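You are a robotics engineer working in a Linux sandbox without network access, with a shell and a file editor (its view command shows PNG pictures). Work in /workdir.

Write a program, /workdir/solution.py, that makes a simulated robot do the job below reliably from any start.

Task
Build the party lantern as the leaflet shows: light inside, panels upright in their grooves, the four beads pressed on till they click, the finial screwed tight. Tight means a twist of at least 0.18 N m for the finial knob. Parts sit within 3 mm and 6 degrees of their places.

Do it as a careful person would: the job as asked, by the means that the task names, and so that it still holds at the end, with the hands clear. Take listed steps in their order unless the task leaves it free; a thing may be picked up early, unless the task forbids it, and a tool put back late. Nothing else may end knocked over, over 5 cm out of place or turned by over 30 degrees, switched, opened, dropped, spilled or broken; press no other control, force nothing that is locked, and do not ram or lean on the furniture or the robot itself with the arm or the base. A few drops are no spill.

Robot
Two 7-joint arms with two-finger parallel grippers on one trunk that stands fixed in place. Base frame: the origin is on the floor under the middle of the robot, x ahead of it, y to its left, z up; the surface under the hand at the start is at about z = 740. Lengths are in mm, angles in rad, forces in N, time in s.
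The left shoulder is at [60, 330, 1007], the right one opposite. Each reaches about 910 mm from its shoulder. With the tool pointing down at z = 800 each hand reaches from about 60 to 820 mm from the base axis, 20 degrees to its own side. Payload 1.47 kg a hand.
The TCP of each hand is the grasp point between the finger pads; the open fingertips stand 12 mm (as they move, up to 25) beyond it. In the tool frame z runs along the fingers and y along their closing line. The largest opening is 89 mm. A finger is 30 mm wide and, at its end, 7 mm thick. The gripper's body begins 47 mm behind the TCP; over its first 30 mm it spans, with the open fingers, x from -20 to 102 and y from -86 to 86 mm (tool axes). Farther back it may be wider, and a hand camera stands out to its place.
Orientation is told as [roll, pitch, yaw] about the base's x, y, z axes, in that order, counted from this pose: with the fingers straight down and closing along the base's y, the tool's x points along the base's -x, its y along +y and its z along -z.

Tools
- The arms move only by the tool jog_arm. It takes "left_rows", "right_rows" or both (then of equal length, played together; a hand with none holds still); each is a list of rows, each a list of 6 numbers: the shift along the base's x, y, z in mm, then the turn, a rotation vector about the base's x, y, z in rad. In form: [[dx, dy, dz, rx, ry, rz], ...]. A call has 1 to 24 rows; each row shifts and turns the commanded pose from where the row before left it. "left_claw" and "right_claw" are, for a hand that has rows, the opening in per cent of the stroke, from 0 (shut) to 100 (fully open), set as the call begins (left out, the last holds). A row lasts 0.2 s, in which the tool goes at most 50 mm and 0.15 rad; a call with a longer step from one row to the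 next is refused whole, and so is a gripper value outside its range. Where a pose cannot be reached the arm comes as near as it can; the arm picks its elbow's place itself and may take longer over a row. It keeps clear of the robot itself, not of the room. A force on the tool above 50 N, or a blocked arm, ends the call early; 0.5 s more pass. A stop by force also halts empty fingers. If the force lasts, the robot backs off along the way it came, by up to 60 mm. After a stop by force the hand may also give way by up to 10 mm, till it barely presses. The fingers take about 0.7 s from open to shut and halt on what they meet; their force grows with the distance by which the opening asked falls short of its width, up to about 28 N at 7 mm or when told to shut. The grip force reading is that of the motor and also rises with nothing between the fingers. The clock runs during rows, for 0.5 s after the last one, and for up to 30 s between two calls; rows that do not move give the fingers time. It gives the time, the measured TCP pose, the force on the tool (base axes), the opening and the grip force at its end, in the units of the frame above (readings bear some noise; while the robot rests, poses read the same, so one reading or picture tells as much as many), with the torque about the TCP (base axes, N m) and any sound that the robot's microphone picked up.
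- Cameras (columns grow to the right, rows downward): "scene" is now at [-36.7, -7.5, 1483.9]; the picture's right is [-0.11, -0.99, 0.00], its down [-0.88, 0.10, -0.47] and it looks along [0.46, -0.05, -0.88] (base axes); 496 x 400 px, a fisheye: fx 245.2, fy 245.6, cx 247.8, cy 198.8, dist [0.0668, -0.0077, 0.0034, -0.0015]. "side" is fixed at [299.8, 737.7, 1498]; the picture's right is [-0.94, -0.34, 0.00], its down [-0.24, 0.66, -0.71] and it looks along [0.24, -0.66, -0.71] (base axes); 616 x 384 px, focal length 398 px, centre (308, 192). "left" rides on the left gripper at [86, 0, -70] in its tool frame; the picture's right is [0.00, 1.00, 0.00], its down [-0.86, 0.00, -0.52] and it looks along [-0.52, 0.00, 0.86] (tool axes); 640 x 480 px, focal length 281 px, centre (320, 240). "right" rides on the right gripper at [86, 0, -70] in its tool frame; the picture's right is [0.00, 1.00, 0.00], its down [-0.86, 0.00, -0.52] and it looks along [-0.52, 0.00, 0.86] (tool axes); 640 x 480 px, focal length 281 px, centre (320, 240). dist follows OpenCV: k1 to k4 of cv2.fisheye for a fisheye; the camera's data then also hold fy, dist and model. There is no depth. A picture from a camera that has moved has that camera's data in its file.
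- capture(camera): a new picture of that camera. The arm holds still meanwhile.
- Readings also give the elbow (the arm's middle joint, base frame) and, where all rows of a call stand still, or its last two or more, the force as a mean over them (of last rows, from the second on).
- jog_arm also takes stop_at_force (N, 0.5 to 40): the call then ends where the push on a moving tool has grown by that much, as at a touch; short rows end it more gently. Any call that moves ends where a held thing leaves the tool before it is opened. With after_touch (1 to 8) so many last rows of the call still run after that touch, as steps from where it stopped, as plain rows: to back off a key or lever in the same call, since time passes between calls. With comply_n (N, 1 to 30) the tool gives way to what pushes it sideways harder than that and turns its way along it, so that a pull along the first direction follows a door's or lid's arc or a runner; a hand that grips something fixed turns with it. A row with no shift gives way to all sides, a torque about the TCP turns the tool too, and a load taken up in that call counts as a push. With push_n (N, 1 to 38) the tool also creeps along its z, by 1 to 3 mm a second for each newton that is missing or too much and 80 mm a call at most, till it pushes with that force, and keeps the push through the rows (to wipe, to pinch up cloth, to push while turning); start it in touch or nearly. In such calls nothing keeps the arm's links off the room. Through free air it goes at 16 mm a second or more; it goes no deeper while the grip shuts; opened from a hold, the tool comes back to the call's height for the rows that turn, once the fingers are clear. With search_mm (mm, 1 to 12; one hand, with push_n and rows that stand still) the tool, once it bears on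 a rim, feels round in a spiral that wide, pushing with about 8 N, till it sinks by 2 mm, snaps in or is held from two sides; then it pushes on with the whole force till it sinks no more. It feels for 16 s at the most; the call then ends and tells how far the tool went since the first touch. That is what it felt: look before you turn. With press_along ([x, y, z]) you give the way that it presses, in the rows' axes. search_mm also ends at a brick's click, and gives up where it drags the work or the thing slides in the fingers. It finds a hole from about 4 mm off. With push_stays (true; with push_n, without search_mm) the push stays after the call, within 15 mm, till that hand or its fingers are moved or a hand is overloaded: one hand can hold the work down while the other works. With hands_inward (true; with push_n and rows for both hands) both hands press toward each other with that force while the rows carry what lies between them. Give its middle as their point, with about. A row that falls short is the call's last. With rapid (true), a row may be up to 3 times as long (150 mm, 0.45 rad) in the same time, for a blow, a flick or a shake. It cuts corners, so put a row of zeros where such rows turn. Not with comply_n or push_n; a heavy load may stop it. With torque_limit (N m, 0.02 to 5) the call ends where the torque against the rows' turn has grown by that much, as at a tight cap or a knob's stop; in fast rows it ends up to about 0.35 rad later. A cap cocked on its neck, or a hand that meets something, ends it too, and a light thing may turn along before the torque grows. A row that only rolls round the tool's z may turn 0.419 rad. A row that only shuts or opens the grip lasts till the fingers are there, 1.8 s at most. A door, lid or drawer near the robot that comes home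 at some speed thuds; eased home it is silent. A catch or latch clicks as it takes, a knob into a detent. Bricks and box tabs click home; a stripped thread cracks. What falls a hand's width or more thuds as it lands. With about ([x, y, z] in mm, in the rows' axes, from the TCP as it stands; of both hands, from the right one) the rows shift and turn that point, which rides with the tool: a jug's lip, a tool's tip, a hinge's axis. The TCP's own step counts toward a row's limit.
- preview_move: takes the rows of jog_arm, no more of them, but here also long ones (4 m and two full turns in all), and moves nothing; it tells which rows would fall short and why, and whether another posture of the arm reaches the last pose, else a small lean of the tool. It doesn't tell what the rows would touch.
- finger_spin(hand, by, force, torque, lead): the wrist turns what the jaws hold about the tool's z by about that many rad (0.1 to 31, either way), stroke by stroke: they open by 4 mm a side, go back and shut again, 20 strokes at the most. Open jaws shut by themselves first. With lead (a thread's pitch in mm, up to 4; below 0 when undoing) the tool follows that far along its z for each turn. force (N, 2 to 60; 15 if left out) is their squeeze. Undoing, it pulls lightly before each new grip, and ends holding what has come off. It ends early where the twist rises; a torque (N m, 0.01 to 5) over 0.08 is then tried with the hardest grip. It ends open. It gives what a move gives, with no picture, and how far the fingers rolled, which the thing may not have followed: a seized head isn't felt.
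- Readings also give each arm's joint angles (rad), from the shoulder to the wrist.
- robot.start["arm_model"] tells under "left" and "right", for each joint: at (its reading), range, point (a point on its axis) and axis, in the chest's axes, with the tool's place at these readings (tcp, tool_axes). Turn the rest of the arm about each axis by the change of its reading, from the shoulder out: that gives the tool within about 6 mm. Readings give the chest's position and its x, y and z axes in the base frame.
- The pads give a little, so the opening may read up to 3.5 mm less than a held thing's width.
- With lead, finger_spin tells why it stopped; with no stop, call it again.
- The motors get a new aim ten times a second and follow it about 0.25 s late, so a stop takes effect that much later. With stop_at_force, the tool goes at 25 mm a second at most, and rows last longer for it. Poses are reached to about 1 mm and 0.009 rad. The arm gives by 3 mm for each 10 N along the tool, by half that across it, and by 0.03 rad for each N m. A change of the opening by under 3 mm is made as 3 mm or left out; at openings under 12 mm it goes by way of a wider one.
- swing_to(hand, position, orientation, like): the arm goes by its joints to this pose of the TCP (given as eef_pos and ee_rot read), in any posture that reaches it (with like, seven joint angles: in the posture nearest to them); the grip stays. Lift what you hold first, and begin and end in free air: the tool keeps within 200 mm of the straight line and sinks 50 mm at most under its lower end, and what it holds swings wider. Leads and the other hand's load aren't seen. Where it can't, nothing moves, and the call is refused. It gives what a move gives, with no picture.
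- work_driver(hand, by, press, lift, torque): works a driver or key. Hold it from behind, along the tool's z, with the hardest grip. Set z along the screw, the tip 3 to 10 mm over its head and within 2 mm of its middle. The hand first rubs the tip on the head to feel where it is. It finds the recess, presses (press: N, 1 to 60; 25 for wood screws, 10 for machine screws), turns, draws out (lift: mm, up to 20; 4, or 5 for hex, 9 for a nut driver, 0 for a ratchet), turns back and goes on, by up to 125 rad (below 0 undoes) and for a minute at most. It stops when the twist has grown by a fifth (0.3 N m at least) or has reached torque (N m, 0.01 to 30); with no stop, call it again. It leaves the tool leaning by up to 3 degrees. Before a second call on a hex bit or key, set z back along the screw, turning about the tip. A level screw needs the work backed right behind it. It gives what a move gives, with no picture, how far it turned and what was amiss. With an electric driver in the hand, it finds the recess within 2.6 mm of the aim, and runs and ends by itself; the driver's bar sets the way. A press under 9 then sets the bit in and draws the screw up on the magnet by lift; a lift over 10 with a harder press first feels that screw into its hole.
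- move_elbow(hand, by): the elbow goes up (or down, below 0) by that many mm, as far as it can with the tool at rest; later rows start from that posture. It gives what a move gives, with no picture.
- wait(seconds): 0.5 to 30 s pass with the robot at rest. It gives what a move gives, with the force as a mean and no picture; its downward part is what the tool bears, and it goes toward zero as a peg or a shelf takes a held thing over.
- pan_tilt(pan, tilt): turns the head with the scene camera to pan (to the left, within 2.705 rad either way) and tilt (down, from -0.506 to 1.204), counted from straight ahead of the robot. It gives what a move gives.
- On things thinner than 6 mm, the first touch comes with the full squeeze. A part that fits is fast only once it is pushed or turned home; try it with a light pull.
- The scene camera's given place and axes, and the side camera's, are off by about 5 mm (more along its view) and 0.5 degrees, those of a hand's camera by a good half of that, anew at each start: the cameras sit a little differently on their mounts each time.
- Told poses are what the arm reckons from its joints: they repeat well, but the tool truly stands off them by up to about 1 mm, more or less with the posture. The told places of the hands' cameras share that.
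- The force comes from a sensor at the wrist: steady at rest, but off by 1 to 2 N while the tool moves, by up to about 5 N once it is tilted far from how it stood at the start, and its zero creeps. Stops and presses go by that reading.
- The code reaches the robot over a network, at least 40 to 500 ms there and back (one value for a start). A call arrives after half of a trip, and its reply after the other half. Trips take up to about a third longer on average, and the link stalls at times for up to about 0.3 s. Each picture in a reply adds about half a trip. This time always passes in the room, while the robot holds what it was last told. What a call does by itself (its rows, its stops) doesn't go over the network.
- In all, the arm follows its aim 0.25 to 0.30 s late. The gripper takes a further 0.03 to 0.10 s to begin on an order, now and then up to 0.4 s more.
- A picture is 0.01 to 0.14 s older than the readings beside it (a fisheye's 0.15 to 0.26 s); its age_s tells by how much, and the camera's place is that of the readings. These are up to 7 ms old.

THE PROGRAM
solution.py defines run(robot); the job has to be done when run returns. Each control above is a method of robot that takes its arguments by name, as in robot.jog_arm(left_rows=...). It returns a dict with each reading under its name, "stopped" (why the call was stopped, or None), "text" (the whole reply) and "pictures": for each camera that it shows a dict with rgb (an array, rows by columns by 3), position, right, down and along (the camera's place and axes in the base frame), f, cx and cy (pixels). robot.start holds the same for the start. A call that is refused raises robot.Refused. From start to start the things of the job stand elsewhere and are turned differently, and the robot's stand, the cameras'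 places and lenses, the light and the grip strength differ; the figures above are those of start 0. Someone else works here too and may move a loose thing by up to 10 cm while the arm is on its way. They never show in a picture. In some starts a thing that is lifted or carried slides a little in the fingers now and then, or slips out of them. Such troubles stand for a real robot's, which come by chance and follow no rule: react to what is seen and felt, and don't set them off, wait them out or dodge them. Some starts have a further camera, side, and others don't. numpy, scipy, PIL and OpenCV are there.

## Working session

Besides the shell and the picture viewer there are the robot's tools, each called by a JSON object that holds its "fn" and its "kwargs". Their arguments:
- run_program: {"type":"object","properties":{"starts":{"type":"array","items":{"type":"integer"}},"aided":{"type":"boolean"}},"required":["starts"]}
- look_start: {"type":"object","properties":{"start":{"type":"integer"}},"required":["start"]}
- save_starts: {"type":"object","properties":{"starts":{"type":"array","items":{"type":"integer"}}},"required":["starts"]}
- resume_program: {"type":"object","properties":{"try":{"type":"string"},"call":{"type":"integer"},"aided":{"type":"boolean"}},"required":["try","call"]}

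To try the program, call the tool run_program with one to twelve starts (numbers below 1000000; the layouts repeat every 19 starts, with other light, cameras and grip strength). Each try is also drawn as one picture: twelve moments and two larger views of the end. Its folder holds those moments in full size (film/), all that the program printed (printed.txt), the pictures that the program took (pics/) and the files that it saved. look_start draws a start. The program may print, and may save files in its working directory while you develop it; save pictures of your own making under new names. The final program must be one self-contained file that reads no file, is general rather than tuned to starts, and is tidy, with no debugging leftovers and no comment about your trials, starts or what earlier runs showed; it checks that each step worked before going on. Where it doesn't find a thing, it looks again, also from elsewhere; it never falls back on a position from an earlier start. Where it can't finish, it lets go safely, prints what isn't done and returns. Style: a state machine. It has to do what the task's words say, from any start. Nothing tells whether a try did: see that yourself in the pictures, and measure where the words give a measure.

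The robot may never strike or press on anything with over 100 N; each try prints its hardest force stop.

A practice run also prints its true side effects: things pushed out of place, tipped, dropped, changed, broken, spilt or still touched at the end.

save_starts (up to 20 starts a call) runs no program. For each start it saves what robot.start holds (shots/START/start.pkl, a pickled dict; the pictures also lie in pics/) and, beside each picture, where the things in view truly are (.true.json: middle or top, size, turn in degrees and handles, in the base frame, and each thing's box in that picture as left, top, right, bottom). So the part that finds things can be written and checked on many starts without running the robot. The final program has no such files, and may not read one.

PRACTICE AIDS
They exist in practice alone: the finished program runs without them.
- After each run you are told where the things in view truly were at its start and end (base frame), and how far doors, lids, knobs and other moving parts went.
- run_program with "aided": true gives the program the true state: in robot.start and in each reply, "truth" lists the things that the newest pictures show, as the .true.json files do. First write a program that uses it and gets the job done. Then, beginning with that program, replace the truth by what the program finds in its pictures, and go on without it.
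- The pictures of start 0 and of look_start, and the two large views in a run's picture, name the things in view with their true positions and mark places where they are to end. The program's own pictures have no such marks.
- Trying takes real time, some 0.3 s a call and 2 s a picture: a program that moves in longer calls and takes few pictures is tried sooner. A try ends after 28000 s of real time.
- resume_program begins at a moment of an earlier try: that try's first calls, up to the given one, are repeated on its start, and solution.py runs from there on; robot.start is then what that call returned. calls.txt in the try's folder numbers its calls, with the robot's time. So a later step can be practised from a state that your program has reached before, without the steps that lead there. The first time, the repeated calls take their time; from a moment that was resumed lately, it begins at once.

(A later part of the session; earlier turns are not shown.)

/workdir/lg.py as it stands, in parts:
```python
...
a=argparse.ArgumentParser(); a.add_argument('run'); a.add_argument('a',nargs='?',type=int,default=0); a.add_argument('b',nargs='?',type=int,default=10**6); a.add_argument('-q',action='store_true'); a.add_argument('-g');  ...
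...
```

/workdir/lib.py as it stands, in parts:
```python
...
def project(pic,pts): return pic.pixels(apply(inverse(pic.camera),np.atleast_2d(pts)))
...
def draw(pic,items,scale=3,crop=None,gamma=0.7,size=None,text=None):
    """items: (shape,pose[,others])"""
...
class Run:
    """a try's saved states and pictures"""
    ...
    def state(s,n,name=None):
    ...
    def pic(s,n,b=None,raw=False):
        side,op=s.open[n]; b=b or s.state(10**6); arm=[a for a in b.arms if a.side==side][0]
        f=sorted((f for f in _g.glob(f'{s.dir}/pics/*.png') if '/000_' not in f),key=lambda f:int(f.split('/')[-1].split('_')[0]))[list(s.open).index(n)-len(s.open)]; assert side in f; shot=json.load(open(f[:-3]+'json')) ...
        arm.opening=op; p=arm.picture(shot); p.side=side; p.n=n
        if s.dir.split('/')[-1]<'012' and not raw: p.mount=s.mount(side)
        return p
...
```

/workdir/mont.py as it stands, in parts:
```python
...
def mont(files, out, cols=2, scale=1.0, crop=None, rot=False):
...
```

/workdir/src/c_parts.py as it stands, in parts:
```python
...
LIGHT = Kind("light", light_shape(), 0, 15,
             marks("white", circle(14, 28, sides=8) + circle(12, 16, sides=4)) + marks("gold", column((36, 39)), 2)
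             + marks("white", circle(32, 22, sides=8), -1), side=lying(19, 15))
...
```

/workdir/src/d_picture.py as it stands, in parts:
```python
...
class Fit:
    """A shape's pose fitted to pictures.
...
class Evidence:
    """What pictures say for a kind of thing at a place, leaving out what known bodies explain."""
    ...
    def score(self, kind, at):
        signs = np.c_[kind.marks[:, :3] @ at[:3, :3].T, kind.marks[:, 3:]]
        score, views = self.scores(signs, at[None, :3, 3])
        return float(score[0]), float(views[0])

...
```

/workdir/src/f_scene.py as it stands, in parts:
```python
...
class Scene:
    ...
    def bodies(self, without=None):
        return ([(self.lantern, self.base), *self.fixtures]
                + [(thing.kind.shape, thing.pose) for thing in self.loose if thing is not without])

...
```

{"fn": "run_program", "kwargs": {"starts": [0,1,2,3,4,6,7,8,9,11,12,14], "aided": true}}

```text
start 0: the program ran to its end; ended at 887 s after 463 calls; force stops 0; side effects: none; picture: runs/018_start0/film.png
truly, at the start (base frame, mm): lantern base middle [542.0, 142.0, 822.0], turned -88.0 degrees; battery light middle [373.0, -258.0, 768.0], turned 118.0 degrees; lantern post middle [408.0, 293.0, 804.0], turned -88.0 degrees; lantern post middle [468.0, 295.0, 804.0], turned -88.0 degrees; lantern post middle [528.0, 297.0, 804.0], turned -88.0 degrees; lantern post middle [588.0, 299.0, 804.0], turned -88.0 degrees; blossom panel middle [402.0, 423.0, 799.0], turned -88.0 degrees; blossom panel middle [462.0, 425.0, 799.0], turned -88.0 degrees; blossom panel middle [522.0, 427.0, 799.0], turned -88.0 degrees; blossom panel middle [582.0, 428.0, 799.0], turned -88.0 degrees; top frame middle [586.0, -42.0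, 755.0], turned -88.0 degrees; large roof middle [420.0, -36.0, 804.0], turned 82.0 degrees; small roof middle [666.0, -240.0, 761.0], turned -86.0 degrees; corner bead middle [351.0, 305.0, 759.0], turned 140.0 degrees; corner bead middle [439.0, 371.0, 759.0], turned -100.0 degrees; corner bead middle [322.0, 382.0, 749.0], turned 68.0 degrees
truly, at the end (base frame, mm): lantern base middle [542.0, 142.0, 822.0], turned -88.0 degrees; battery light middle [708.0, 226.0, 764.0], turned 174.0 degrees; lantern post middle [599.0, 89.0, 816.0], turned -88.0 degrees; lantern post middle [485.0, 196.0, 816.0], turned -87.0 degrees; lantern post middle [489.0, 86.0, 816.0], turned -88.0 degrees; lantern post middle [595.0, 199.0, 816.0], turned -89.0 degrees; blossom panel middle [487.0, 141.0, 819.0], turned 92.0 degrees; blossom panel middle [541.0, 198.0, 819.0], turned 2.0 degrees; blossom panel middle [598.0, 144.0, 819.0], turned 92.0 degrees; blossom panel middle [641.0, 410.0, 755.0], turned -88.0 degrees; top frame middle [586.0, -41.0, 755.0], turned -88.0 degrees; large roof middle [419.0, -36.0, 804.0], turned 82.0 degrees; small roof middle [666.0, -240.0, 761.0], turned -86.0 degrees; corner bead middle [350.0, 305.0, 759.0], turned 140.0 degrees; corner bead middle [438.0, 371.0, 759.0], turned -100.0 degrees; corner bead middle [320.0, 381.0, 749.0], turned 70.0 degrees
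carry: forced drop
check: the light is not in its place
carry: forced drop
carry: forced drop
carry: forced drop
Not done: panel (1), top frame (1), bead (4), large roof (1), small roof (1), finial (1)

start 1: the program ran to its end; ended at 210 s after 111 calls; force stops 0; side effects: none; picture: runs/018_start1/film.png
truly, at the start (base frame, mm): lantern base middle [435.0, 17.0, 822.0], turned -89.0 degrees; battery light middle [317.0, -345.0, 772.0], turned -120.0 degrees; lantern post middle [301.0, 169.0, 804.0], turned -89.0 degrees; lantern post middle [361.0, 171.0, 804.0], turned -89.0 degrees; lantern post middle [421.0, 172.0, 804.0], turned -89.0 degrees; lantern post middle [481.0, 174.0, 804.0], turned -89.0 degrees; blossom panel middle [296.0, 299.0, 799.0], turned -89.0 degrees; blossom panel middle [356.0, 300.0, 799.0], turned -89.0 degrees; blossom panel middle [416.0, 302.0, 799.0], turned -89.0 degrees; blossom panel middle [476.0, 304.0, 799.0], turned -89.0 degrees; top frame middle [478.0, -167.0, 755.0], turned -89.0 degrees; large roof middle [289.0, -192.0, 804.0], turned -95.0 degrees; small roof middle [458.0, -361.0, 762.0], turned 176.0 degrees; corner bead middle [230.0, 244.0, 759.0], turned 90.0 degrees; corner bead middle [311.0, 135.0, 759.0], turned 160.0 degrees; corner bead middle [222.0, 60.0, 749.0], turned -90.0 degrees
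truly, at the end (base frame, mm): lantern base middle [435.0, 17.0, 822.0], turned -89.0 degrees; battery light middle [415.0, -51.0, 792.0], turned -105.0 degrees; lantern post middle [301.0, 169.0, 804.0], turned -89.0 degrees; lantern post middle [361.0, 171.0, 804.0], turned -89.0 degrees; lantern post middle [421.0, 172.0, 804.0], turned -89.0 degrees; lantern post middle [481.0, 174.0, 804.0], turned -89.0 degrees; blossom panel middle [296.0, 299.0, 799.0], turned -89.0 degrees; blossom panel middle [356.0, 300.0, 799.0], turned -89.0 degrees; blossom panel middle [416.0, 302.0, 799.0], turned -89.0 degrees; blossom panel middle [476.0, 304.0, 799.0], turned -89.0 degrees; top frame middle [478.0, -167.0, 755.0], turned -88.0 degrees; large roof middle [289.0, -192.0, 804.0], turned -95.0 degrees; small roof middle [458.0, -361.0, 762.0], turned 176.0 degrees; corner bead middle [230.0, 244.0, 759.0], turned 90.0 degrees; corner bead middle [311.0, 135.0, 759.0], turned 160.0 degrees; corner bead middle [222.0, 60.0, 749.0], turned -90.0 degrees
carry: forced drop
check: the light is not in its place
inspect: the right arm fell short of its pose
inspect: the right arm fell short of its pose
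inspect: the right arm fell short of its pose
inspect: the right arm fell short of its pose
inspect: the right arm fell short of its pose
inspect: the right arm fell short of its pose
inspect: the right arm fell short of its pose
inspect: the right arm fell short of its pose
inspect: the right arm fell short of its pose
inspect: the right arm fell short of its pose
Not done: light (1), post (4), panel (4), top frame (1), bead (4), large roof (1), small roof (1), finial (1)

start 2: the program ran to its end; ended at 403 s after 199 calls; force stops 0; side effects: ln light on the floor; picture: runs/018_start2/film.png
truly, at the start (base frame, mm): lantern base middle [450.0, 51.0, 822.0], turned 179.0 degrees; battery light middle [359.0, -343.0, 769.0], turned -137.0 degrees; lantern post middle [360.0, 205.0, 804.0], turned -90.0 degrees; lantern post middle [420.0, 205.0, 804.0], turned -90.0 degrees; lantern post middle [480.0, 205.0, 804.0], turned -90.0 degrees; lantern post middle [540.0, 205.0, 804.0], turned -90.0 degrees; blossom panel middle [359.0, 335.0, 799.0], turned -90.0 degrees; blossom panel middle [419.0, 335.0, 799.0], turned -90.0 degrees; blossom panel middle [479.0, 335.0, 799.0], turned -90.0 degrees; blossom panel middle [539.0, 335.0, 799.0], turned -90.0 degrees; top frame middle [528.0, -135.0, 755.0], turned -90.0 degrees; large roof middle [363.0, -145.0, 804.0], turned -90.0 degrees; small roof middle [625.0, -326.0, 760.0], turned 50.0 degrees; corner bead middle [344.0, 257.0, 759.0], turned -161.0 degrees; corner bead middle [279.0, 113.0, 750.0], turned 32.0 degrees; corner bead middle [277.0, 189.0, 750.0], turned 100.0 degrees
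truly, at the end (base frame, mm): lantern base middle [450.0, 51.0, 822.0], turned 180.0 degrees; battery light middle [1292.0, -1404.0, 19.0], turned -103.0 degrees; lantern post middle [396.0, 106.0, 816.0], turned -91.0 degrees; lantern post middle [425.0, 223.0, 772.0], turned 76.0 degrees; lantern post middle [506.0, 105.0, 816.0], turned 180.0 degrees; lantern post middle [395.0, -4.0, 816.0], turned -91.0 degrees; blossom panel middle [359.0, 335.0, 799.0], turned -90.0 degrees; blossom panel middle [419.0, 335.0, 799.0], turned -90.0 degrees; blossom panel middle [479.0, 335.0, 799.0], turned -90.0 degrees; blossom panel middle [539.0, 335.0, 799.0], turned -90.0 degrees; top frame middle [528.0, -135.0, 755.0], turned -90.0 degrees; large roof middle [363.0, -145.0, 804.0], turned -90.0 degrees; small roof middle [625.0, -326.0, 760.0], turned 50.0 degrees; corner bead middle [344.0, 257.0, 759.0], turned -161.0 degrees; corner bead middle [279.0, 113.0, 750.0], turned 32.0 degrees; corner bead middle [277.0, 189.0, 750.0], turned 100.0 degrees
carry: forced drop
carry: forced drop
choose: there is no way to take the post
choose: there is no way to take the post
choose: there is no way to take the post
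choose: there is no way to take the post
choose: there is no way to take the post
Not done: post (1), panel (4), top frame (1), bead (4), large roof (1), small roof (1), finial (1)

start 3: the program ran to its end; ended at 225 s after 146 calls; force stops 0; side effects: none; picture: runs/018_start3/film.png
truly, at the start (base frame, mm): lantern base middle [435.0, 16.0, 822.0], turned -90.0 degrees; battery light middle [286.0, -380.0, 768.0], turned -84.0 degrees; lantern post middle [306.0, 171.0, 804.0], turned -90.0 degrees; lantern post middle [366.0, 171.0, 804.0], turned -90.0 degrees; lantern post middle [426.0, 171.0, 804.0], turned -90.0 degrees; lantern post middle [486.0, 171.0, 804.0], turned -90.0 degrees; blossom panel middle [304.0, 301.0, 799.0], turned -90.0 degrees; blossom panel middle [364.0, 301.0, 799.0], turned -90.0 degrees; blossom panel middle [424.0, 301.0, 799.0], turned -90.0 degrees; blossom panel middle [484.0, 301.0, 799.0], turned -90.0 degrees; top frame middle [463.0, -191.0, 755.0], turned 80.0 degrees; large roof middle [280.0, -172.0, 804.0], turned 19.0 degrees; small roof middle [451.0, -346.0, 762.0], turned 6.0 degrees; corner bead middle [422.0, 216.0, 759.0], turned 59.0 degrees; corner bead middle [236.0, 81.0, 759.0], turned 95.0 degrees; corner bead middle [320.0, 84.0, 759.0], turned -87.0 degrees
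truly, at the end (base frame, mm): lantern base middle [435.0, 16.0, 822.0], turned -90.0 degrees; battery light middle [315.0, -426.0, 759.0], turned 176.0 degrees; lantern post middle [306.0, 171.0, 804.0], turned -90.0 degrees; lantern post middle [366.0, 171.0, 804.0], turned -90.0 degrees; lantern post middle [426.0, 171.0, 804.0], turned -90.0 degrees; lantern post middle [486.0, 171.0, 804.0], turned -90.0 degrees; blossom panel middle [304.0, 301.0, 799.0], turned -90.0 degrees; blossom panel middle [364.0, 301.0, 799.0], turned -90.0 degrees; blossom panel middle [424.0, 301.0, 799.0], turned -90.0 degrees; blossom panel middle [484.0, 301.0, 799.0], turned -90.0 degrees; top frame middle [463.0, -191.0, 755.0], turned 80.0 degrees; large roof middle [280.0, -172.0, 804.0], turned 19.0 degrees; small roof middle [451.0, -346.0, 762.0], turned 6.0 degrees; corner bead middle [422.0, 216.0, 759.0], turned 59.0 degrees; corner bead middle [236.0, 81.0, 759.0], turned 95.0 degrees; corner bead middle [320.0, 84.0, 759.0], turned -87.0 degrees
carry: forced drop
inspect: the right arm fell short of its pose
inspect: the right arm fell short of its pose
inspect: the right arm fell short of its pose
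inspect: the right arm fell short of its pose
inspect: the right arm fell short of its pose
inspect: the right arm fell short of its pose
inspect: the right arm fell short of its pose
inspect: the right arm fell short of its pose
inspect: the right arm fell short of its pose
inspect: the right arm fell short of its pose
Not done: light (1), post (4), panel (4), top frame (1), bead (4), large roof (1), small roof (1), finial (1)

start 4: the program ran to its end; ended at 861 s after 509 calls; force stops 0; side effects: ln finial is still touched; picture: runs/018_start4/film.png
truly, at the start (base frame, mm): lantern base middle [487.0, 3.0, 822.0], turned 28.0 degrees; battery light middle [459.0, -374.0, 772.0], turned 82.0 degrees; lantern post middle [375.0, 156.0, 804.0], turned -90.0 degrees; lantern post middle [435.0, 156.0, 804.0], turned -90.0 degrees; lantern post middle [495.0, 156.0, 804.0], turned -90.0 degrees; lantern post middle [555.0, 156.0, 804.0], turned -90.0 degrees; blossom panel middle [373.0, 286.0, 799.0], turned -90.0 degrees; blossom panel middle [433.0, 286.0, 799.0], turned -90.0 degrees; blossom panel middle [493.0, 286.0, 799.0], turned -90.0 degrees; blossom panel middle [553.0, 286.0, 799.0], turned -90.0 degrees; top frame middle [544.0, -184.0, 755.0], turned -90.0 degrees; large roof middle [353.0, -220.0, 804.0], turned 85.0 degrees; small roof middle [568.0, -347.0, 762.0], turned 75.0 degrees; corner bead middle [314.0, 19.0, 759.0], turned 106.0 degrees; corner bead middle [315.0, 111.0, 759.0], turned -26.0 degrees; corner bead middle [318.0, 243.0, 759.0], turned -139.0 degrees
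truly, at the end (base frame, mm): lantern base middle [487.0, 3.0, 822.0], turned 28.0 degrees; battery light middle [488.0, 3.0, 792.0], turned 91.0 degrees; lantern post middle [465.0, -71.0, 816.0], turned -62.0 degrees; lantern post middle [413.0, 26.0, 816.0], turned -61.0 degrees; lantern post middle [510.0, 78.0, 816.0], turned -63.0 degrees; lantern post middle [562.0, -19.0, 816.0], turned -152.0 degrees; blossom panel middle [514.0, -45.0, 819.0], turned 28.0 degrees; blossom panel middle [462.0, 53.0, 819.0], turned 28.0 degrees; blossom panel middle [439.0, -23.0, 819.0], turned 118.0 degrees; blossom panel middle [536.0, 30.0, 819.0], turned 118.0 degrees; top frame middle [488.0, 5.0, 877.0], turned 28.0 degrees; large roof middle [487.0, 5.0, 930.0], turned 118.0 degrees; small roof middle [488.0, 6.0, 964.0], turned 119.0 degrees; corner bead middle [465.0, -71.0, 894.0], turned 73.0 degrees; corner bead middle [413.0, 26.0, 894.0], turned -162.0 degrees; corner bead middle [510.0, 78.0, 894.0], turned -150.0 degrees
carry: forced drop
carry: forced drop
carry: forced drop
carry: forced drop
stopped for development

start 6: the program ran to its end; ended at 324 s after 165 calls; force stops 0; side effects: none; picture: runs/018_start6/film.png
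truly, at the start (base frame, mm): lantern base middle [542.0, 35.0, 822.0], turned 178.0 degrees; battery light middle [414.0, -312.0, 772.0], turned -164.0 degrees; lantern post middle [418.0, 207.0, 804.0], turned -90.0 degrees; lantern post middle [478.0, 207.0, 804.0], turned -90.0 degrees; lantern post middle [538.0, 207.0, 804.0], turned -90.0 degrees; lantern post middle [598.0, 207.0, 804.0], turned -90.0 degrees; blossom panel middle [417.0, 337.0, 799.0], turned -90.0 degrees; blossom panel middle [477.0, 337.0, 799.0], turned -90.0 degrees; blossom panel middle [537.0, 337.0, 799.0], turned -90.0 degrees; blossom panel middle [597.0, 337.0, 799.0], turned -90.0 degrees; top frame middle [584.0, -133.0, 755.0], turned -90.0 degrees; large roof middle [379.0, -130.0, 804.0], turned -90.0 degrees; small roof middle [625.0, -303.0, 762.0], turned 40.0 degrees; corner bead middle [333.0, 157.0, 749.0], turned 90.0 degrees; corner bead middle [437.0, 125.0, 759.0], turned -179.0 degrees; corner bead middle [490.0, 247.0, 759.0], turned -1.0 degrees
truly, at the end (base frame, mm): lantern base middle [574.0, 78.0, 822.0], turned 176.0 degrees; battery light middle [573.0, 78.0, 792.0], turned -104.0 degrees; lantern post middle [515.0, 27.0, 816.0], turned -95.0 degrees; lantern post middle [523.0, 136.0, 816.0], turned 175.0 degrees; lantern post middle [632.0, 128.0, 816.0], turned -94.0 degrees; lantern post middle [560.0, 184.0, 759.0], turned 90.0 degrees; blossom panel middle [417.0, 337.0, 799.0], turned -90.0 degrees; blossom panel middle [477.0, 337.0, 799.0], turned -90.0 degrees; blossom panel middle [537.0, 337.0, 799.0], turned -90.0 degrees; blossom panel middle [597.0, 337.0, 799.0], turned -90.0 degrees; top frame middle [584.0, -133.0, 755.0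], turned -90.0 degrees; large roof middle [379.0, -130.0, 804.0], turned -90.0 degrees; small roof middle [625.0, -303.0, 762.0], turned 40.0 degrees; corner bead middle [333.0, 157.0, 749.0], turned 90.0 degrees; corner bead middle [437.0, 125.0, 759.0], turned -179.0 degrees; corner bead middle [490.0, 247.0, 759.0], turned -1.0 degrees
carry: forced drop
check: the post is not in its place
choose: there is no way to take the post
choose: there is no way to take the post
choose: there is no way to take the post
choose: there is no way to take the post
choose: there is no way to take the post
Not done: post (1), panel (4), top frame (1), bead (4), large roof (1), small roof (1), finial (1)

start 7: the program ran to its end; ended at 874 s after 474 calls; force stops 0; side effects: none; picture: runs/018_start7/film.png
truly, at the start (base frame, mm): lantern base middle [440.0, -50.0, 822.0], turned -90.0 degrees; battery light middle [244.0, -383.0, 772.0], turned 25.0 degrees; lantern post middle [310.0, 105.0, 804.0], turned -90.0 degrees; lantern post middle [370.0, 105.0, 804.0], turned -90.0 degrees; lantern post middle [430.0, 105.0, 804.0], turned -90.0 degrees; lantern post middle [490.0, 105.0, 804.0], turned -90.0 degrees; blossom panel middle [309.0, 235.0, 799.0], turned -90.0 degrees; blossom panel middle [369.0, 235.0, 799.0], turned -90.0 degrees; blossom panel middle [429.0, 235.0, 799.0], turned -90.0 degrees; blossom panel middle [489.0, 235.0, 799.0], turned -90.0 degrees; top frame middle [499.0, -222.0, 755.0], turned 85.0 degrees; large roof middle [310.0, -265.0, 804.0], turned 171.0 degrees; small roof middle [550.0, -372.0, 762.0], turned -103.0 degrees; corner bead middle [275.0, 161.0, 759.0], turned -14.0 degrees; corner bead middle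 [229.0, 162.0, 750.0], turned 112.0 degrees; corner bead middle [266.0, 100.0, 759.0], turned 98.0 degrees
truly, at the end (base frame, mm): lantern base middle [440.0, -50.0, 822.0], turned -90.0 degrees; battery light middle [440.0, -49.0, 792.0], turned 126.0 degrees; lantern post middle [496.0, -105.0, 816.0], turned -90.0 degrees; lantern post middle [385.0, 5.0, 816.0], turned -89.0 degrees; lantern post middle [386.0, -105.0, 816.0], turned -90.0 degrees; lantern post middle [495.0, 6.0, 816.0], turned -89.0 degrees; blossom panel middle [441.0, -104.0, 819.0], turned 0.0 degrees; blossom panel middle [386.0, -50.0, 819.0], turned 90.0 degrees; blossom panel middle [441.0, 5.0, 819.0], turned 0.0 degrees; blossom panel middle [496.0, -49.0, 819.0], turned 90.0 degrees; top frame middle [441.0, -49.0, 877.0], turned -180.0 degrees; large roof middle [441.0, -48.0, 930.0], turned -180.0 degrees; small roof middle [532.0, -221.0, 766.0], turned 164.0 degrees; corner bead middle [495.0, 6.0, 894.0], turned -10.0 degrees; corner bead middle [495.0, -104.0, 894.0], turned -42.0 degrees; corner bead middle [385.0, 5.0, 894.0], turned 97.0 degrees
carry: forced drop
carry: forced drop
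check: the small roof is not in its place
stopped for development

start 8: the program ran to its end; ended at 328 s after 155 calls; force stops 0; side effects: none; picture: runs/018_start8/film.png
truly, at the start (base frame, mm): lantern base middle [389.0, -23.0, 822.0], turned 7.0 degrees; battery light middle [418.0, -406.0, 769.0], turned 7.0 degrees; lantern post middle [296.0, 143.0, 804.0], turned -91.0 degrees; lantern post middle [356.0, 143.0, 804.0], turned -91.0 degrees; lantern post middle [416.0, 142.0, 804.0], turned -91.0 degrees; lantern post middle [476.0, 141.0, 804.0], turned -91.0 degrees; blossom panel middle [296.0, 273.0, 799.0], turned -91.0 degrees; blossom panel middle [356.0, 273.0, 799.0], turned -91.0 degrees; blossom panel middle [416.0, 272.0, 799.0], turned -91.0 degrees; blossom panel middle [476.0, 271.0, 799.0], turned -91.0 degrees; top frame middle [459.0, -199.0, 755.0], turned -91.0 degrees; large roof middle [294.0, -207.0, 804.0], turned -91.0 degrees; small roof middle [624.0, -334.0, 753.0], turned -62.0 degrees; corner bead middle [367.0, 104.0, 759.0], turned 55.0 degrees; corner bead middle [274.0, -100.0, 759.0], turned 16.0 degrees; corner bead middle [237.0, 159.0, 759.0], turned 56.0 degrees
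truly, at the end (base frame, mm): lantern base middle [389.0, -23.0, 822.0], turned 7.0 degrees; battery light middle [368.0, -338.0, 768.0], turned 174.0 degrees; lantern post middle [296.0, 144.0, 804.0], turned -91.0 degrees; lantern post middle [356.0, 143.0, 804.0], turned -91.0 degrees; lantern post middle [416.0, 142.0, 804.0], turned -91.0 degrees; lantern post middle [476.0, 141.0, 804.0], turned -91.0 degrees; blossom panel middle [296.0, 274.0, 799.0], turned -91.0 degrees; blossom panel middle [356.0, 273.0, 799.0], turned -91.0 degrees; blossom panel middle [416.0, 272.0, 799.0], turned -91.0 degrees; blossom panel middle [476.0, 271.0, 799.0], turned -91.0 degrees; top frame middle [459.0, -199.0, 755.0], turned -91.0 degrees; large roof middle [294.0, -207.0, 804.0], turned -91.0 degrees; small roof middle [624.0, -334.0, 753.0], turned -62.0 degrees; corner bead middle [367.0, 104.0, 759.0], turned 55.0 degrees; corner bead middle [274.0, -100.0, 759.0], turned 16.0 degrees; corner bead middle [237.0, 159.0, 759.0], turned 56.0 degrees
grasp: the light is not between the fingers
carry: forced drop
Not done: light (1), post (4), panel (4), top frame (1), bead (4), large roof (1), small roof (1), finial (1)

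start 9: the program ran to its end; ended at 490 s after 266 calls; force stops 0; side effects: none; picture: runs/018_start9/film.png
truly, at the start (base frame, mm): lantern base middle [491.0, 2.0, 822.0], turned -90.0 degrees; battery light middle [381.0, -299.0, 772.0], turned -15.0 degrees; lantern post middle [361.0, 157.0, 804.0], turned -90.0 degrees; lantern post middle [421.0, 157.0, 804.0], turned -90.0 degrees; lantern post middle [481.0, 157.0, 804.0], turned -90.0 degrees; lantern post middle [541.0, 157.0, 804.0], turned -90.0 degrees; blossom panel middle [360.0, 287.0, 799.0], turned -90.0 degrees; blossom panel middle [420.0, 287.0, 799.0], turned -90.0 degrees; blossom panel middle [480.0, 287.0, 799.0], turned -90.0 degrees; blossom panel middle [540.0, 287.0, 799.0], turned -90.0 degrees; top frame middle [529.0, -183.0, 755.0], turned -90.0 degrees; large roof middle [364.0, -193.0, 804.0], turned -90.0 degrees; small roof middle [598.0, -337.0, 762.0], turned 84.0 degrees; corner bead middle [295.0, -80.0, 759.0], turned 63.0 degrees; corner bead middle [494.0, 203.0, 759.0], turned 170.0 degrees; corner bead middle [387.0, -100.0, 759.0], turned 142.0 degrees
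truly, at the end (base frame, mm): lantern base middle [492.0, 2.0, 822.0], turned -90.0 degrees; battery light middle [492.0, 2.0, 792.0], turned 39.0 degrees; lantern post middle [547.0, -53.0, 816.0], turned -90.0 degrees; lantern post middle [436.0, 56.0, 816.0], turned -93.0 degrees; lantern post middle [437.0, -54.0, 816.0], turned -87.0 degrees; lantern post middle [547.0, 57.0, 816.0], turned -90.0 degrees; blossom panel middle [360.0, 287.0, 799.0], turned -90.0 degrees; blossom panel middle [463.0, 4.0, 843.0], turned 90.0 degrees; blossom panel middle [492.0, 57.0, 819.0], turned 0.0 degrees; blossom panel middle [548.0, 3.0, 819.0], turned 90.0 degrees; top frame middle [529.0, -183.0, 755.0], turned -90.0 degrees; large roof middle [364.0, -193.0, 804.0], turned -90.0 degrees; small roof middle [598.0, -337.0, 762.0], turned 84.0 degrees; corner bead middle [295.0, -80.0, 759.0], turned 63.0 degrees; corner bead middle [494.0, 203.0, 759.0], turned 170.0 degrees; corner bead middle [387.0, -100.0, 759.0], turned 142.0 degrees
carry: forced drop
seat: the panel has left the fingers
check: the panel is not in its place
grasp: the fingers met something beside the panel
check: the panel is not in its place
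grasp: the fingers met something beside the panel
check: the panel is not in its place
grasp: the fingers met something beside the panel
check: the panel is not in its place
grasp: the fingers met something beside the panel
check: the panel is not in its place
Not done: panel (2), top frame (1), bead (4), large roof (1), small roof (1), finial (1)

start 11: the program ran to its end; ended at 932 s after 539 calls; force stops 0; side effects: ln finial is still touched; picture: runs/018_start11/film.png
truly, at the start (base frame, mm): lantern base middle [494.0, 17.0, 822.0], turned -23.0 degrees; battery light middle [371.0, -299.0, 772.0], turned 2.0 degrees; lantern post middle [360.0, 155.0, 804.0], turned -90.0 degrees; lantern post middle [420.0, 155.0, 804.0], turned -90.0 degrees; lantern post middle [480.0, 155.0, 804.0], turned -90.0 degrees; lantern post middle [540.0, 155.0, 804.0], turned -90.0 degrees; blossom panel middle [359.0, 285.0, 799.0], turned -90.0 degrees; blossom panel middle [419.0, 285.0, 799.0], turned -90.0 degrees; blossom panel middle [479.0, 285.0, 799.0], turned -90.0 degrees; blossom panel middle [539.0, 285.0, 799.0], turned -90.0 degrees; top frame middle [525.0, -204.0, 755.0], turned -90.0 degrees; large roof middle [372.0, -187.0, 804.0], turned -90.0 degrees; small roof middle [679.0, -394.0, 753.0], turned 146.0 degrees; corner bead middle [276.0, -16.0, 750.0], turned 176.0 degrees; corner bead middle [311.0, 296.0, 759.0], turned -32.0 degrees; corner bead middle [326.0, 113.0, 759.0], turned -69.0 degrees
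truly, at the end (base frame, mm): lantern base middle [495.0, 19.0, 822.0], turned -23.0 degrees; battery light middle [496.0, 18.0, 792.0], turned 35.0 degrees; lantern post middle [524.0, -54.0, 816.0], turned -23.0 degrees; lantern post middle [423.0, -10.0, 816.0], turned -24.0 degrees; lantern post middle [467.0, 91.0, 816.0], turned -113.0 degrees; lantern post middle [568.0, 48.0, 816.0], turned -23.0 degrees; blossom panel middle [474.0, -32.0, 819.0], turned 157.0 degrees; blossom panel middle [446.0, 41.0, 819.0], turned -113.0 degrees; blossom panel middle [517.0, 69.0, 819.0], turned 157.0 degrees; blossom panel middle [546.0, -4.0, 819.0], turned -113.0 degrees; top frame middle [496.0, 19.0, 877.0], turned -23.0 degrees; large roof middle [495.0, 19.0, 930.0], turned -113.0 degrees; small roof middle [495.0, 19.0, 964.0], turned 157.0 degrees; corner bead middle [466.0, 91.0, 894.0], turned -117.0 degrees; corner bead middle [423.0, -10.0, 894.0], turned -160.0 degrees; corner bead middle [567.0, 47.0, 894.0], turned -92.0 degrees
carry: forced drop
carry: forced drop
carry: forced drop
carry: forced drop
stopped for development

start 12: the program ran to its end; ended at 351 s after 172 calls; force stops 0; side effects: none; picture: runs/018_start12/film.png
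truly, at the start (base frame, mm): lantern base middle [516.0, 133.0, 822.0], turned -77.0 degrees; battery light middle [325.0, -209.0, 768.0], turned -166.0 degrees; lantern post middle [410.0, 255.0, 804.0], turned -90.0 degrees; lantern post middle [470.0, 255.0, 804.0], turned -90.0 degrees; lantern post middle [530.0, 255.0, 804.0], turned -90.0 degrees; lantern post middle [590.0, 255.0, 804.0], turned -90.0 degrees; blossom panel middle [409.0, 385.0, 799.0], turned -90.0 degrees; blossom panel middle [469.0, 385.0, 799.0], turned -90.0 degrees; blossom panel middle [529.0, 385.0, 799.0], turned -90.0 degrees; blossom panel middle [589.0, 385.0, 799.0], turned -90.0 degrees; top frame middle [606.0, -63.0, 755.0], turned -170.0 degrees; large roof middle [413.0, -95.0, 804.0], turned -90.0 degrees; small roof middle [590.0, -293.0, 760.0], turned 17.0 degrees; corner bead middle [451.0, 474.0, 759.0], turned -144.0 degrees; corner bead middle [364.0, 209.0, 759.0], turned 23.0 degrees; corner bead middle [549.0, 294.0, 759.0], turned 17.0 degrees
truly, at the end (base frame, mm): lantern base middle [516.0, 133.0, 822.0], turned -77.0 degrees; battery light middle [517.0, 133.0, 792.0], turned 147.0 degrees; lantern post middle [450.0, 174.0, 816.0], turned -76.0 degrees; lantern post middle [440.0, 272.0, 759.0], turned 17.0 degrees; lantern post middle [557.0, 200.0, 816.0], turned -167.0 degrees; lantern post middle [476.0, 67.0, 816.0], turned -167.0 degrees; blossom panel middle [409.0, 385.0, 799.0], turned -90.0 degrees; blossom panel middle [469.0, 385.0, 799.0], turned -90.0 degrees; blossom panel middle [529.0, 385.0, 799.0], turned -90.0 degrees; blossom panel middle [589.0, 385.0, 799.0], turned -90.0 degrees; top frame middle [606.0, -63.0, 755.0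], turned -170.0 degrees; large roof middle [413.0, -95.0, 804.0], turned -90.0 degrees; small roof middle [590.0, -293.0, 760.0], turned 17.0 degrees; corner bead middle [451.0, 474.0, 759.0], turned -144.0 degrees; corner bead middle [364.0, 209.0, 759.0], turned 23.0 degrees; corner bead middle [549.0, 294.0, 759.0], turned 17.0 degrees
carry: forced drop
check: the post is not in its place
choose: there is no way to take the post
choose: there is no way to take the post
choose: there is no way to take the post
choose: there is no way to take the post
choose: there is no way to take the post
Not done: post (1), panel (4), top frame (1), bead (4), large roof (1), small roof (1), finial (1)

start 14: the program ran to its end; ended at 588 s after 372 calls; force stops 0; side effects: none; picture: runs/018_start14/film.png
truly, at the start (base frame, mm): lantern base middle [427.0, 26.0, 822.0], turned -90.0 degrees; battery light middle [328.0, -293.0, 772.0], turned 84.0 degrees; lantern post middle [295.0, 180.0, 804.0], turned -90.0 degrees; lantern post middle [355.0, 180.0, 804.0], turned -90.0 degrees; lantern post middle [415.0, 181.0, 804.0], turned -90.0 degrees; lantern post middle [475.0, 181.0, 804.0], turned -90.0 degrees; blossom panel middle [293.0, 310.0, 799.0], turned -90.0 degrees; blossom panel middle [353.0, 310.0, 799.0], turned -90.0 degrees; blossom panel middle [413.0, 311.0, 799.0], turned -90.0 degrees; blossom panel middle [473.0, 311.0, 799.0], turned -90.0 degrees; top frame middle [466.0, -159.0, 755.0], turned -90.0 degrees; large roof middle [301.0, -170.0, 804.0], turned -90.0 degrees; small roof middle [539.0, -340.0, 762.0], turned -81.0 degrees; corner bead middle [286.0, 23.0, 759.0], turned -176.0 degrees; corner bead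 middle [391.0, 143.0, 759.0], turned 165.0 degrees; corner bead middle [285.0, 229.0, 759.0], turned 145.0 degrees
truly, at the end (base frame, mm): lantern base middle [425.0, 26.0, 822.0], turned -90.0 degrees; battery light middle [426.0, 27.0, 792.0], turned 143.0 degrees; lantern post middle [481.0, -29.0, 816.0], turned -90.0 degrees; lantern post middle [370.0, 81.0, 816.0], turned -180.0 degrees; lantern post middle [371.0, -29.0, 816.0], turned -90.0 degrees; lantern post middle [480.0, 82.0, 816.0], turned 179.0 degrees; blossom panel middle [290.0, 319.0, 799.0], turned -89.0 degrees; blossom panel middle [351.0, 309.0, 799.0], turned -89.0 degrees; blossom panel middle [426.0, 81.0, 819.0], turned 0.0 degrees; blossom panel middle [481.0, 26.0, 819.0], turned -90.0 degrees; top frame middle [466.0, -159.0, 755.0], turned -89.0 degrees; large roof middle [301.0, -170.0, 804.0], turned -88.0 degrees; small roof middle [539.0, -339.0, 762.0], turned -80.0 degrees; corner bead middle [225.0, 327.0, 759.0], turned -11.0 degrees; corner bead middle [285.0, 23.0, 759.0], turned -176.0 degrees; corner bead middle [390.0, 143.0, 759.0], turned 165.0 degrees
carry: forced drop
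carry: the left arm was stopped: stopped in row 1 (left hand): the held thing left the tool; the commanded pose is now the measured one
grasp: the fingers met something beside the panel
grasp: the fingers met something beside the panel
grasp: the fingers met something beside the panel
grasp: the fingers met something beside the panel
grasp: the fingers met something beside the panel
enter: the panel does not find its grooves
Not done: panel (2), top frame (1), bead (4), large roof (1), small roof (1), finial (1)
```

```bash
cd /workdir; cp -r src src_v5; L(){ python3 lg.py 018_start$1 $2 $3 -w 200 | grep -v -E 'TRUTH|candidate|preview' | cut -c1-200; }; grep -n 'FORCED' runs/018_start{1,3,8}/log.txt; L 1 38 62; L 3 96 108
```

```text
runs/018_start1/log.txt:97:     FORCED DROP light 0.84 (411.1,-53.8,917.8 y171.7 t0.4)
runs/018_start3/log.txt:109:     FORCED DROP light 0.18 (285.2,-371.5,919.9 y-178.7 t19.6)
runs/018_start8/log.txt:136:     FORCED DROP light 0.66 (399.1,-183.6,919.3 y150.3 t9.8)
# 018_start1
38 R[0 0 0 0 0 0]x1 c0.00 -> t101.5 [435.6 18.6 951.1] [0.003 -0.005 -3.1] F[0.1 0.1 -0.3] T[-0.02 0.02 0.01] o0.0
 TROUBLE forced drop
== recover call 38 clock 102 real 631 cpu 75 light 17 tries 2
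39 R[0 0 0 0 0 0]x1 c58.43 -> t103.0 [435.5 19.2 951.0] [0.003 -0.005 -3.1] F[-0.1 0.1 0] T[0 -0.01 0] o51.5
40 R[0 0 55.0 0 0 0]x2 -> t104.2 [435.4 19.2 1005.7] [0.003 -0.005 -3.1] F[-0.2 0.3 0] T[-0.04 -0.03 0] o51.5
== check call 40 clock 104 real 638 cpu 75 light 17 tries 2
 lantern (433.9,18.4,748.5 y1.4 t0.0) 0.84 529
 checked (-0.1,0.0,-1.2 y-0.0 t0.0) 0.09 94
42 R[-1.0 25.9 -11.1 0 0 1.6]x15 c100.00 -> t108.7 [434.0 45.0 995.2] [0.004 -0.002 -1.5] F[0.3 -0.1 -0.1] T[0.01 0.05 0.01] o88.8
 lantern (433.6,18.7,748.0 y1.5 t0.1) 0.81 580
 checked (-0.0,0.0,0.8 y-0.0 t0.0) 0.05 94
== choose call 43 clock 109 real 655 cpu 76 light 17 tries 3
== inspect call 43 clock 109 real 655 cpu 76 light 17 tries 3
44 R[2.1 7.1 -50.8 -0 0 -0.045]x4 c100.00 -> t110.9 [436.2 52.8 944.7] [0.003 -0.002 -1.6] F[0.1 -0.1 0.6] T[0.02 0.02 0.01] o88.8
46 R[32.9 -35.1 0 0 -0 -1.6]x14 c100.00 -> t115.0 [468.6 17.2 944.3] [0.009 -0.004 3.1] F[0.2 0 0.1] T[0 0.03 -0.01] o88.8
== choose call 47 clock 115 real 676 cpu 76 light 17 tries 4
== search call 47 clock 115 real 676 cpu 76 light 17 tries 4
48 R[0.068 1.3 0 -0 0 0.039]x2 c100.00 -> t117.0 [468.9 18.2 944.1] [0.009 -0.003 3.1] F[0.2 0 0.1] T[0.01 0.04 0.01] o88.8
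50 R[-33.8 33.9 0 0 0 1.6]x14 c100.00 -> t121.4 [434.8 52.2 943.9] [0.005 -0.003 -1.5] F[0.4 0.1 0] T[-0.01 0.06 0.01] o88.8
52 R[73.6 -4.5 -15.0 0 -0 -0.132]x4 c100.00 -> t124.2 [508.6 48.2 929.3] [0.004 -0.004 -1.7] F[0.1 -0.1 0.2] T[0.01 0.03 0] o88.8
54 R[23.1 -30.3 0 -0 -0 -1.6]x14 c100.00 -> t129.1 [531.7 18.3 928.3] [0.002 -0.003 3.0] F[0.3 0.1 0] T[-0.02 0.07 0.01] o88.8
56 R[-2.4 -196.0 -15.0 -0 0 -0.296]x7 c100.00 -> t132.8 [529.2 -177.9 913.7] [0.009 -0.003 2.7] F[0.2 0.1 0.1] T[0.01 0.05 0.02] o88.8
58 R[-9.5 26.3 0 0 -0 1.6]x14 c100.00 -> t137.4 [520.6 -152.2 914.2] [0.006 -0.003 -2.0] F[0.3 0 -0.1] T[0 0.06 0.02] o88.8
60 R[12.8 -194.9 0 -0 -0 -0.441]x9 c100.00 -> t141.2 [533.3 -347.7 913.9] [0.002 -0.002 -2.4] F[0.4 0 -0.1] T[0 0.07 0] o88.8
62 R[-2.8 -27.9 0 -0 -0 -1.6]x14 c100.00 -> t145.4 [531.3 -374.8 913.9] [0.002 -0.002 2.2] F[0.5 0 0.1] T[0.01 0.1 0.02] o88.8
# 018_start3
 plan light right 6.16 lean 60.00 0.00 (315.3,-429.9,770.3 y86.6 t30.0) (286.5,-3.3,775.5 y150.0 t60.0) no
 plan light right 6.45 lean 70.00 0.00 (315.4,-427.8,771.3 y86.6 t20.0) (288.4,-8.9,778.4 y180.0 t60.3) no
 plan light right 6.56 lean 45.00 0.00 (315.1,-432.6,768.2 y86.6 t45.0) (292.7,-11.0,782.6 y-150.0 t35.3) ok
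== approach call 100 clock 172 real 781 cpu 75 light 17 tries 3
101 R[6.4 -19.2 -15.5 0.793 0.116 -0.48]x10 c58.43 -> t178.9 [314.5 -430.9 822.9] [-0.009 -0.779 1.5] F[-0.2 -0.3 -0.1] T[0.03 -0.04 0] o52.0
 track light (316.9,-403.4,759.3 y-93.0 t90.0) 0.40 138 moved 0.11
== choose call 102 clock 179 real 789 cpu 75 light 17 tries 4
== search call 102 clock 179 real 789 cpu 75 light 17 tries 4
103 R[8.5 -11.4 90.5 -0.793 -0.116 0.454]x12 c100.00 -> t182.2 [323.1 -441.8 913.7] [0.007 0.005 2.0] F[-0.1 -0.1 0] T[0.01 0 0] o88.8
 found light (123.0,-328.4,766.2 y142.2 t96.9) 0.69
== choose call 104 clock 182 real 796 cpu 75 light 17 tries 4
== inspect call 104 clock 182 real 796 cpu 75 light 17 tries 4
105 R[-230.8 136.7 -75.0 0 -0 0.763]x16 c100.00 -> t184.8 [187.2 -361.6 933.8] [0.004 0.007 2.0] F[0 0 -0.2] T[0 0.01 0] o88.8 TEXT right hand out of reach, approached as far as the arm can: row 7 (ro
106 R[-94.6 54.9 -94.8 -0 -0 0.751]x6 c100.00 -> t185.7 [184.6 -360.7 931.5] [0.003 0.005 2.0] F[-0.1 -0.2 -0.1] T[0.02 0 0] o88.8 TEXT right hand out of reach, approached as far as the arm can: row 1
 TROUBLE the right arm fell short of its pose
== recover call 106 clock 186 real 803 cpu 75 light 17 tries 5
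107 R[0 0 0 0 0 0]x1 c99.78 -> t186.5 [184.7 -360.7 931.7] [0.003 0.005 2.0] F[0.2 -0.2 -0.3] T[0.02 0.04 0.01] o88.8
108 R[0 0 68.5 0 0 0]x2 -> t188.1 [184.9 -360.4 1001.0] [0.003 0.007 2.0] F[-0.2 -0.3 0.2] T[0.04 -0.02 0.02] o88.8
== choose call 108 clock 188 real 808 cpu 75 light 17 tries 5
== inspect call 108 clock 188 real 808 cpu 75 light 17 tries 5
```

```bash
cd /workdir && L(){ python3 lg.py 018_start$1 $2 $3 -g '==|found|inspected|track|TROUBLE|plan|LOST|checked|FORCED' -w 130 | grep -v -E 'TRUTH|candidate|preview' | cut -c1-130; }; L 1 62 85; L 3 36 104 | awk '!(/plan/&&/no$/)'; grep -c ' no$' runs/018_start3/log.txt;  L 8 44 160 | awk '!(/plan/&&/no$/)'
```

```text
# 018_start1
69  found light (79.8,-266.8,769.0 y-148.5 t70.0) 0.52
69 == choose call 69 clock 158 real 797 cpu 83 light 17 tries 4
69 == inspect call 69 clock 158 real 797 cpu 83 light 17 tries 4
71  TROUBLE the right arm fell short of its pose
71 == recover call 71 clock 163 real 806 cpu 83 light 17 tries 5
73 == choose call 73 clock 165 real 811 cpu 83 light 17 tries 5
73 == inspect call 73 clock 165 real 811 cpu 83 light 17 tries 5
75  TROUBLE the right arm fell short of its pose
75 == recover call 75 clock 167 real 816 cpu 83 light 17 tries 6
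77 == choose call 77 clock 169 real 823 cpu 83 light 17 tries 6
77 == inspect call 77 clock 169 real 823 cpu 83 light 17 tries 6
79  TROUBLE the right arm fell short of its pose
79 == recover call 79 clock 172 real 829 cpu 83 light 17 tries 7
81 == choose call 81 clock 174 real 833 cpu 83 light 17 tries 7
81 == inspect call 81 clock 174 real 833 cpu 83 light 17 tries 7
83  TROUBLE the right arm fell short of its pose
83 == recover call 83 clock 176 real 839 cpu 83 light 17 tries 8
85 == choose call 85 clock 178 real 844 cpu 83 light 17 tries 8
85 == inspect call 85 clock 178 real 844 cpu 83 light 17 tries 8
# 018_start3
37  track light (285.7,-372.9,746.2 y13.7 t19.5) 0.74 139 moved 0.67
41 == carry call 41 clock 100 real 541 cpu 61 light 17 tries 1
42  FORCED DROP light 0.18 (285.2,-371.5,919.9 y-178.7 t19.6)
44  TROUBLE forced drop
44 == recover call 44 clock 104 real 566 cpu 61 light 17 tries 2
46 == choose call 46 clock 106 real 571 cpu 61 light 17 tries 2
46 == search call 46 clock 106 real 571 cpu 61 light 17 tries 2
56  found light (316.5,-402.5,759.0 y-92.8 t90.0) 0.74
56 == choose call 56 clock 123 real 622 cpu 65 light 17 tries 2
56 == inspect call 56 clock 123 real 622 cpu 65 light 17 tries 2
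60  inspected light (316.8,-403.2,759.0 y-93.4 t90.0) 0.60 0.44 headroom 0.00
60 == choose call 60 clock 131 real 645 cpu 65 light 17 tries 2
70  plan light right 6.63 lean 45.00 0.00 (315.1,-432.3,768.2 y86.6 t45.0) (292.7,-11.0,782.6 y-150.0 t35.3) ok
70 == approach call 70 clock 131 real 662 cpu 67 light 17 tries 2
72  track light (317.1,-402.9,759.2 y-93.0 t90.0) 0.40 140 moved 0.33
72 == choose call 72 clock 137 real 669 cpu 67 light 17 tries 3
72 == search call 72 clock 137 real 669 cpu 67 light 17 tries 3
86  found light (317.2,-403.4,759.0 y-95.1 t90.0) 0.83
86 == choose call 86 clock 163 real 735 cpu 72 light 17 tries 3
86 == inspect call 86 clock 163 real 735 cpu 72 light 17 tries 3
90  inspected light (316.8,-403.4,759.0 y-93.4 t90.0) 0.64 0.39 headroom 0.00
90 == choose call 90 clock 172 real 763 cpu 72 light 17 tries 3
100  plan light right 6.56 lean 45.00 0.00 (315.1,-432.6,768.2 y86.6 t45.0) (292.7,-11.0,782.6 y-150.0 t35.3) ok
100 == approach call 100 clock 172 real 781 cpu 75 light 17 tries 3
102  track light (316.9,-403.4,759.3 y-93.0 t90.0) 0.40 138 moved 0.11
102 == choose call 102 clock 179 real 789 cpu 75 light 17 tries 4
102 == search call 102 clock 179 real 789 cpu 75 light 17 tries 4
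104  found light (123.0,-328.4,766.2 y142.2 t96.9) 0.69
104 == choose call 104 clock 182 real 796 cpu 75 light 17 tries 4
104 == inspect call 104 clock 182 real 796 cpu 75 light 17 tries 4
8
# 018_start8
45  track light (417.5,-397.8,748.0 y-7.8 t22.6) 0.68 137 moved 0.59
45 == grasp call 45 clock 114 real 648 cpu 67 light 17 tries 3
48  track light (417.7,-395.6,748.1 y-8.3 t22.6) 0.41 140 moved 2.14
52 == carry call 52 clock 124 real 688 cpu 67 light 17 tries 3
53  FORCED DROP light 0.66 (399.1,-183.6,919.3 y150.3 t9.8)
55  TROUBLE forced drop
55 == recover call 55 clock 132 real 720 cpu 67 light 17 tries 4
57 == choose call 57 clock 134 real 727 cpu 67 light 17 tries 4
57 == search call 57 clock 134 real 727 cpu 67 light 17 tries 4
59  found light (365.9,-344.1,768.0 y83.2 t90.0) 0.71
59 == choose call 59 clock 136 real 734 cpu 68 light 17 tries 4
59 == inspect call 59 clock 136 real 734 cpu 68 light 17 tries 4
63 == choose call 63 clock 144 real 756 cpu 69 light 17 tries 5
63 == search call 63 clock 144 real 756 cpu 69 light 17 tries 5
69  found light (366.3,-344.6,768.0 y84.6 t90.0) 0.71
69 == choose call 69 clock 156 real 787 cpu 70 light 17 tries 5
69 == inspect call 69 clock 156 real 787 cpu 70 light 17 tries 5
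73 == choose call 73 clock 164 real 806 cpu 71 light 17 tries 6
73 == search call 73 clock 164 real 806 cpu 71 light 17 tries 6
79  found light (366.6,-344.4,768.0 y83.9 t90.0) 0.71
79 == choose call 79 clock 176 real 838 cpu 73 light 17 tries 6
79 == inspect call 79 clock 176 real 838 cpu 73 light 17 tries 6
83 == choose call 83 clock 185 real 860 cpu 74 light 17 tries 7
83 == search call 83 clock 185 real 860 cpu 74 light 17 tries 7
89  found light (366.5,-344.6,768.0 y84.6 t90.0) 0.71
89 == choose call 89 clock 196 real 896 cpu 76 light 17 tries 7
89 == inspect call 89 clock 196 real 896 cpu 76 light 17 tries 7
93 == choose call 93 clock 204 real 915 cpu 77 light 17 tries 8
93 == search call 93 clock 204 real 915 cpu 77 light 17 tries 8
99  found light (366.4,-344.5,768.0 y84.7 t90.0) 0.68
99 == choose call 99 clock 216 real 945 cpu 79 light 17 tries 8
99 == inspect call 99 clock 216 real 945 cpu 79 light 17 tries 8
103 == choose call 103 clock 224 real 966 cpu 79 light 17 tries 9
103 == search call 103 clock 224 real 966 cpu 79 light 17 tries 9
109  found light (366.4,-344.3,768.0 y84.1 t90.0) 0.69
109 == choose call 109 clock 236 real 996 cpu 81 light 17 tries 9
109 == inspect call 109 clock 236 real 996 cpu 81 light 17 tries 9
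113 == choose call 113 clock 243 real 1016 cpu 82 light 17 tries 10
113 == search call 113 clock 243 real 1016 cpu 82 light 17 tries 10
119  found light (366.6,-344.3,768.0 y84.6 t90.0) 0.69
119 == choose call 119 clock 255 real 1049 cpu 84 light 17 tries 10
119 == inspect call 119 clock 255 real 1049 cpu 84 light 17 tries 10
123 == choose call 123 clock 263 real 1070 cpu 84 light 17 tries 11
123 == search call 123 clock 263 real 1070 cpu 84 light 17 tries 11
129  found light (366.4,-344.7,768.0 y84.8 t90.0) 0.70
129 == choose call 129 clock 274 real 1096 cpu 86 light 17 tries 11
129 == inspect call 129 clock 274 real 1096 cpu 86 light 17 tries 11
133 == choose call 133 clock 282 real 1114 cpu 87 light 17 tries 12
133 == search call 133 clock 282 real 1114 cpu 87 light 17 tries 12
139  found light (366.6,-344.6,768.0 y84.5 t90.0) 0.67
139 == choose call 139 clock 294 real 1140 cpu 89 light 17 tries 12
139 == inspect call 139 clock 294 real 1140 cpu 89 light 17 tries 12
143 == choose call 143 clock 302 real 1158 cpu 89 light 17 tries 13
143 == search call 143 clock 302 real 1158 cpu 89 light 17 tries 13
149  found light (366.5,-344.4,768.0 y84.7 t90.0) 0.72
149 == choose call 149 clock 314 real 1190 cpu 92 light 17 tries 13
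149 == inspect call 149 clock 314 real 1190 cpu 92 light 17 tries 13
153 == choose call 153 clock 322 real 1211 cpu 92 light 17 tries 14
153 == give_up call 153 clock 322 real 1211 cpu 92 light 17 tries 14
153 == finish call 153 clock 322 real 1211 cpu 92 light 17 tries 14
```

```bash
cd /workdir && python3 lg.py 018_start8 59 63 -g 'candidate' -w 140; cat > t18.py <<'EOF'
from lib import *
ims=[]
for run,ns,at in (('018_start8',(59,61,63),None),('018_start3',(58,60,72,104),None),('018_start1',(69,),None)):
    r=Run(run)
    for n in ns:
        b=r.state(n if n in(59,104,69) else n-1); th=[t for t in b.scene.loose if t.kind is LIGHT][0]; p=r.pic(n,b)
        f=Fit(LIGHT.shape,th.pose,[p],[3,3,.4,.001,.001,.1]); ev=Evidence([p],b.scene.bodies(th))
        u=project(p,th.middle)[0]; c=[int(max(u[0]-90,0)),int(max(u[1]-90,0)),int(u[0]+90),int(u[1]+90)]
        ims.append(draw(p,[(LIGHT.shape,f.pose)],crop=c,size=330,gamma=1,text='%s %d s%.2f c%.2f'%(run[4:],n,f.support,ev.score(LIGHT,f.pose)[0])))
mont(ims,'v/a.png',4)
EOF
python3 t18.py
```

```text
# 018_start8
59  candidate light (373.3,-328.9,749.0 y0.0 t0.0) (367.4,-334.7,749.0 y3.8 t0.0) 0.25 131 0.42
59  candidate light (349.8,-349.8,768.0 y60.0 t90.0) (365.9,-344.1,768.0 y83.2 t90.0) 0.71 123 0.43
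59  candidate light (388.8,-299.9,768.0 y-120.0 t90.0) (384.5,-310.9,768.0 y-141.1 t90.0) 0.22 73 0.50
59  candidate light (361.3,-297.9,768.0 y-90.0 t90.0) (366.4,-288.5,768.0 y-87.3 t90.0) 0.20 79 0.32
59  candidate light (369.3,-359.9,768.0 y90.0 t90.0) (365.7,-353.1,768.0 y85.3 t90.0) 0.35 122 0.29
63  candidate light (368.6,-329.1,749.0 y0.0 t0.0) (366.0,-330.6,752.3 y-7.9 t10.1) 0.19 192 0.70
63  candidate light (339.6,-309.6,768.0 y-30.0 t90.0) (335.9,-311.5,768.0 y-32.1 t90.0) 0.15 152 0.26
63  candidate light (365.9,-344.1,768.0 y83.2 t90.0) (366.6,-344.4,768.0 y84.6 t90.0) 0.63 216 0.23
```

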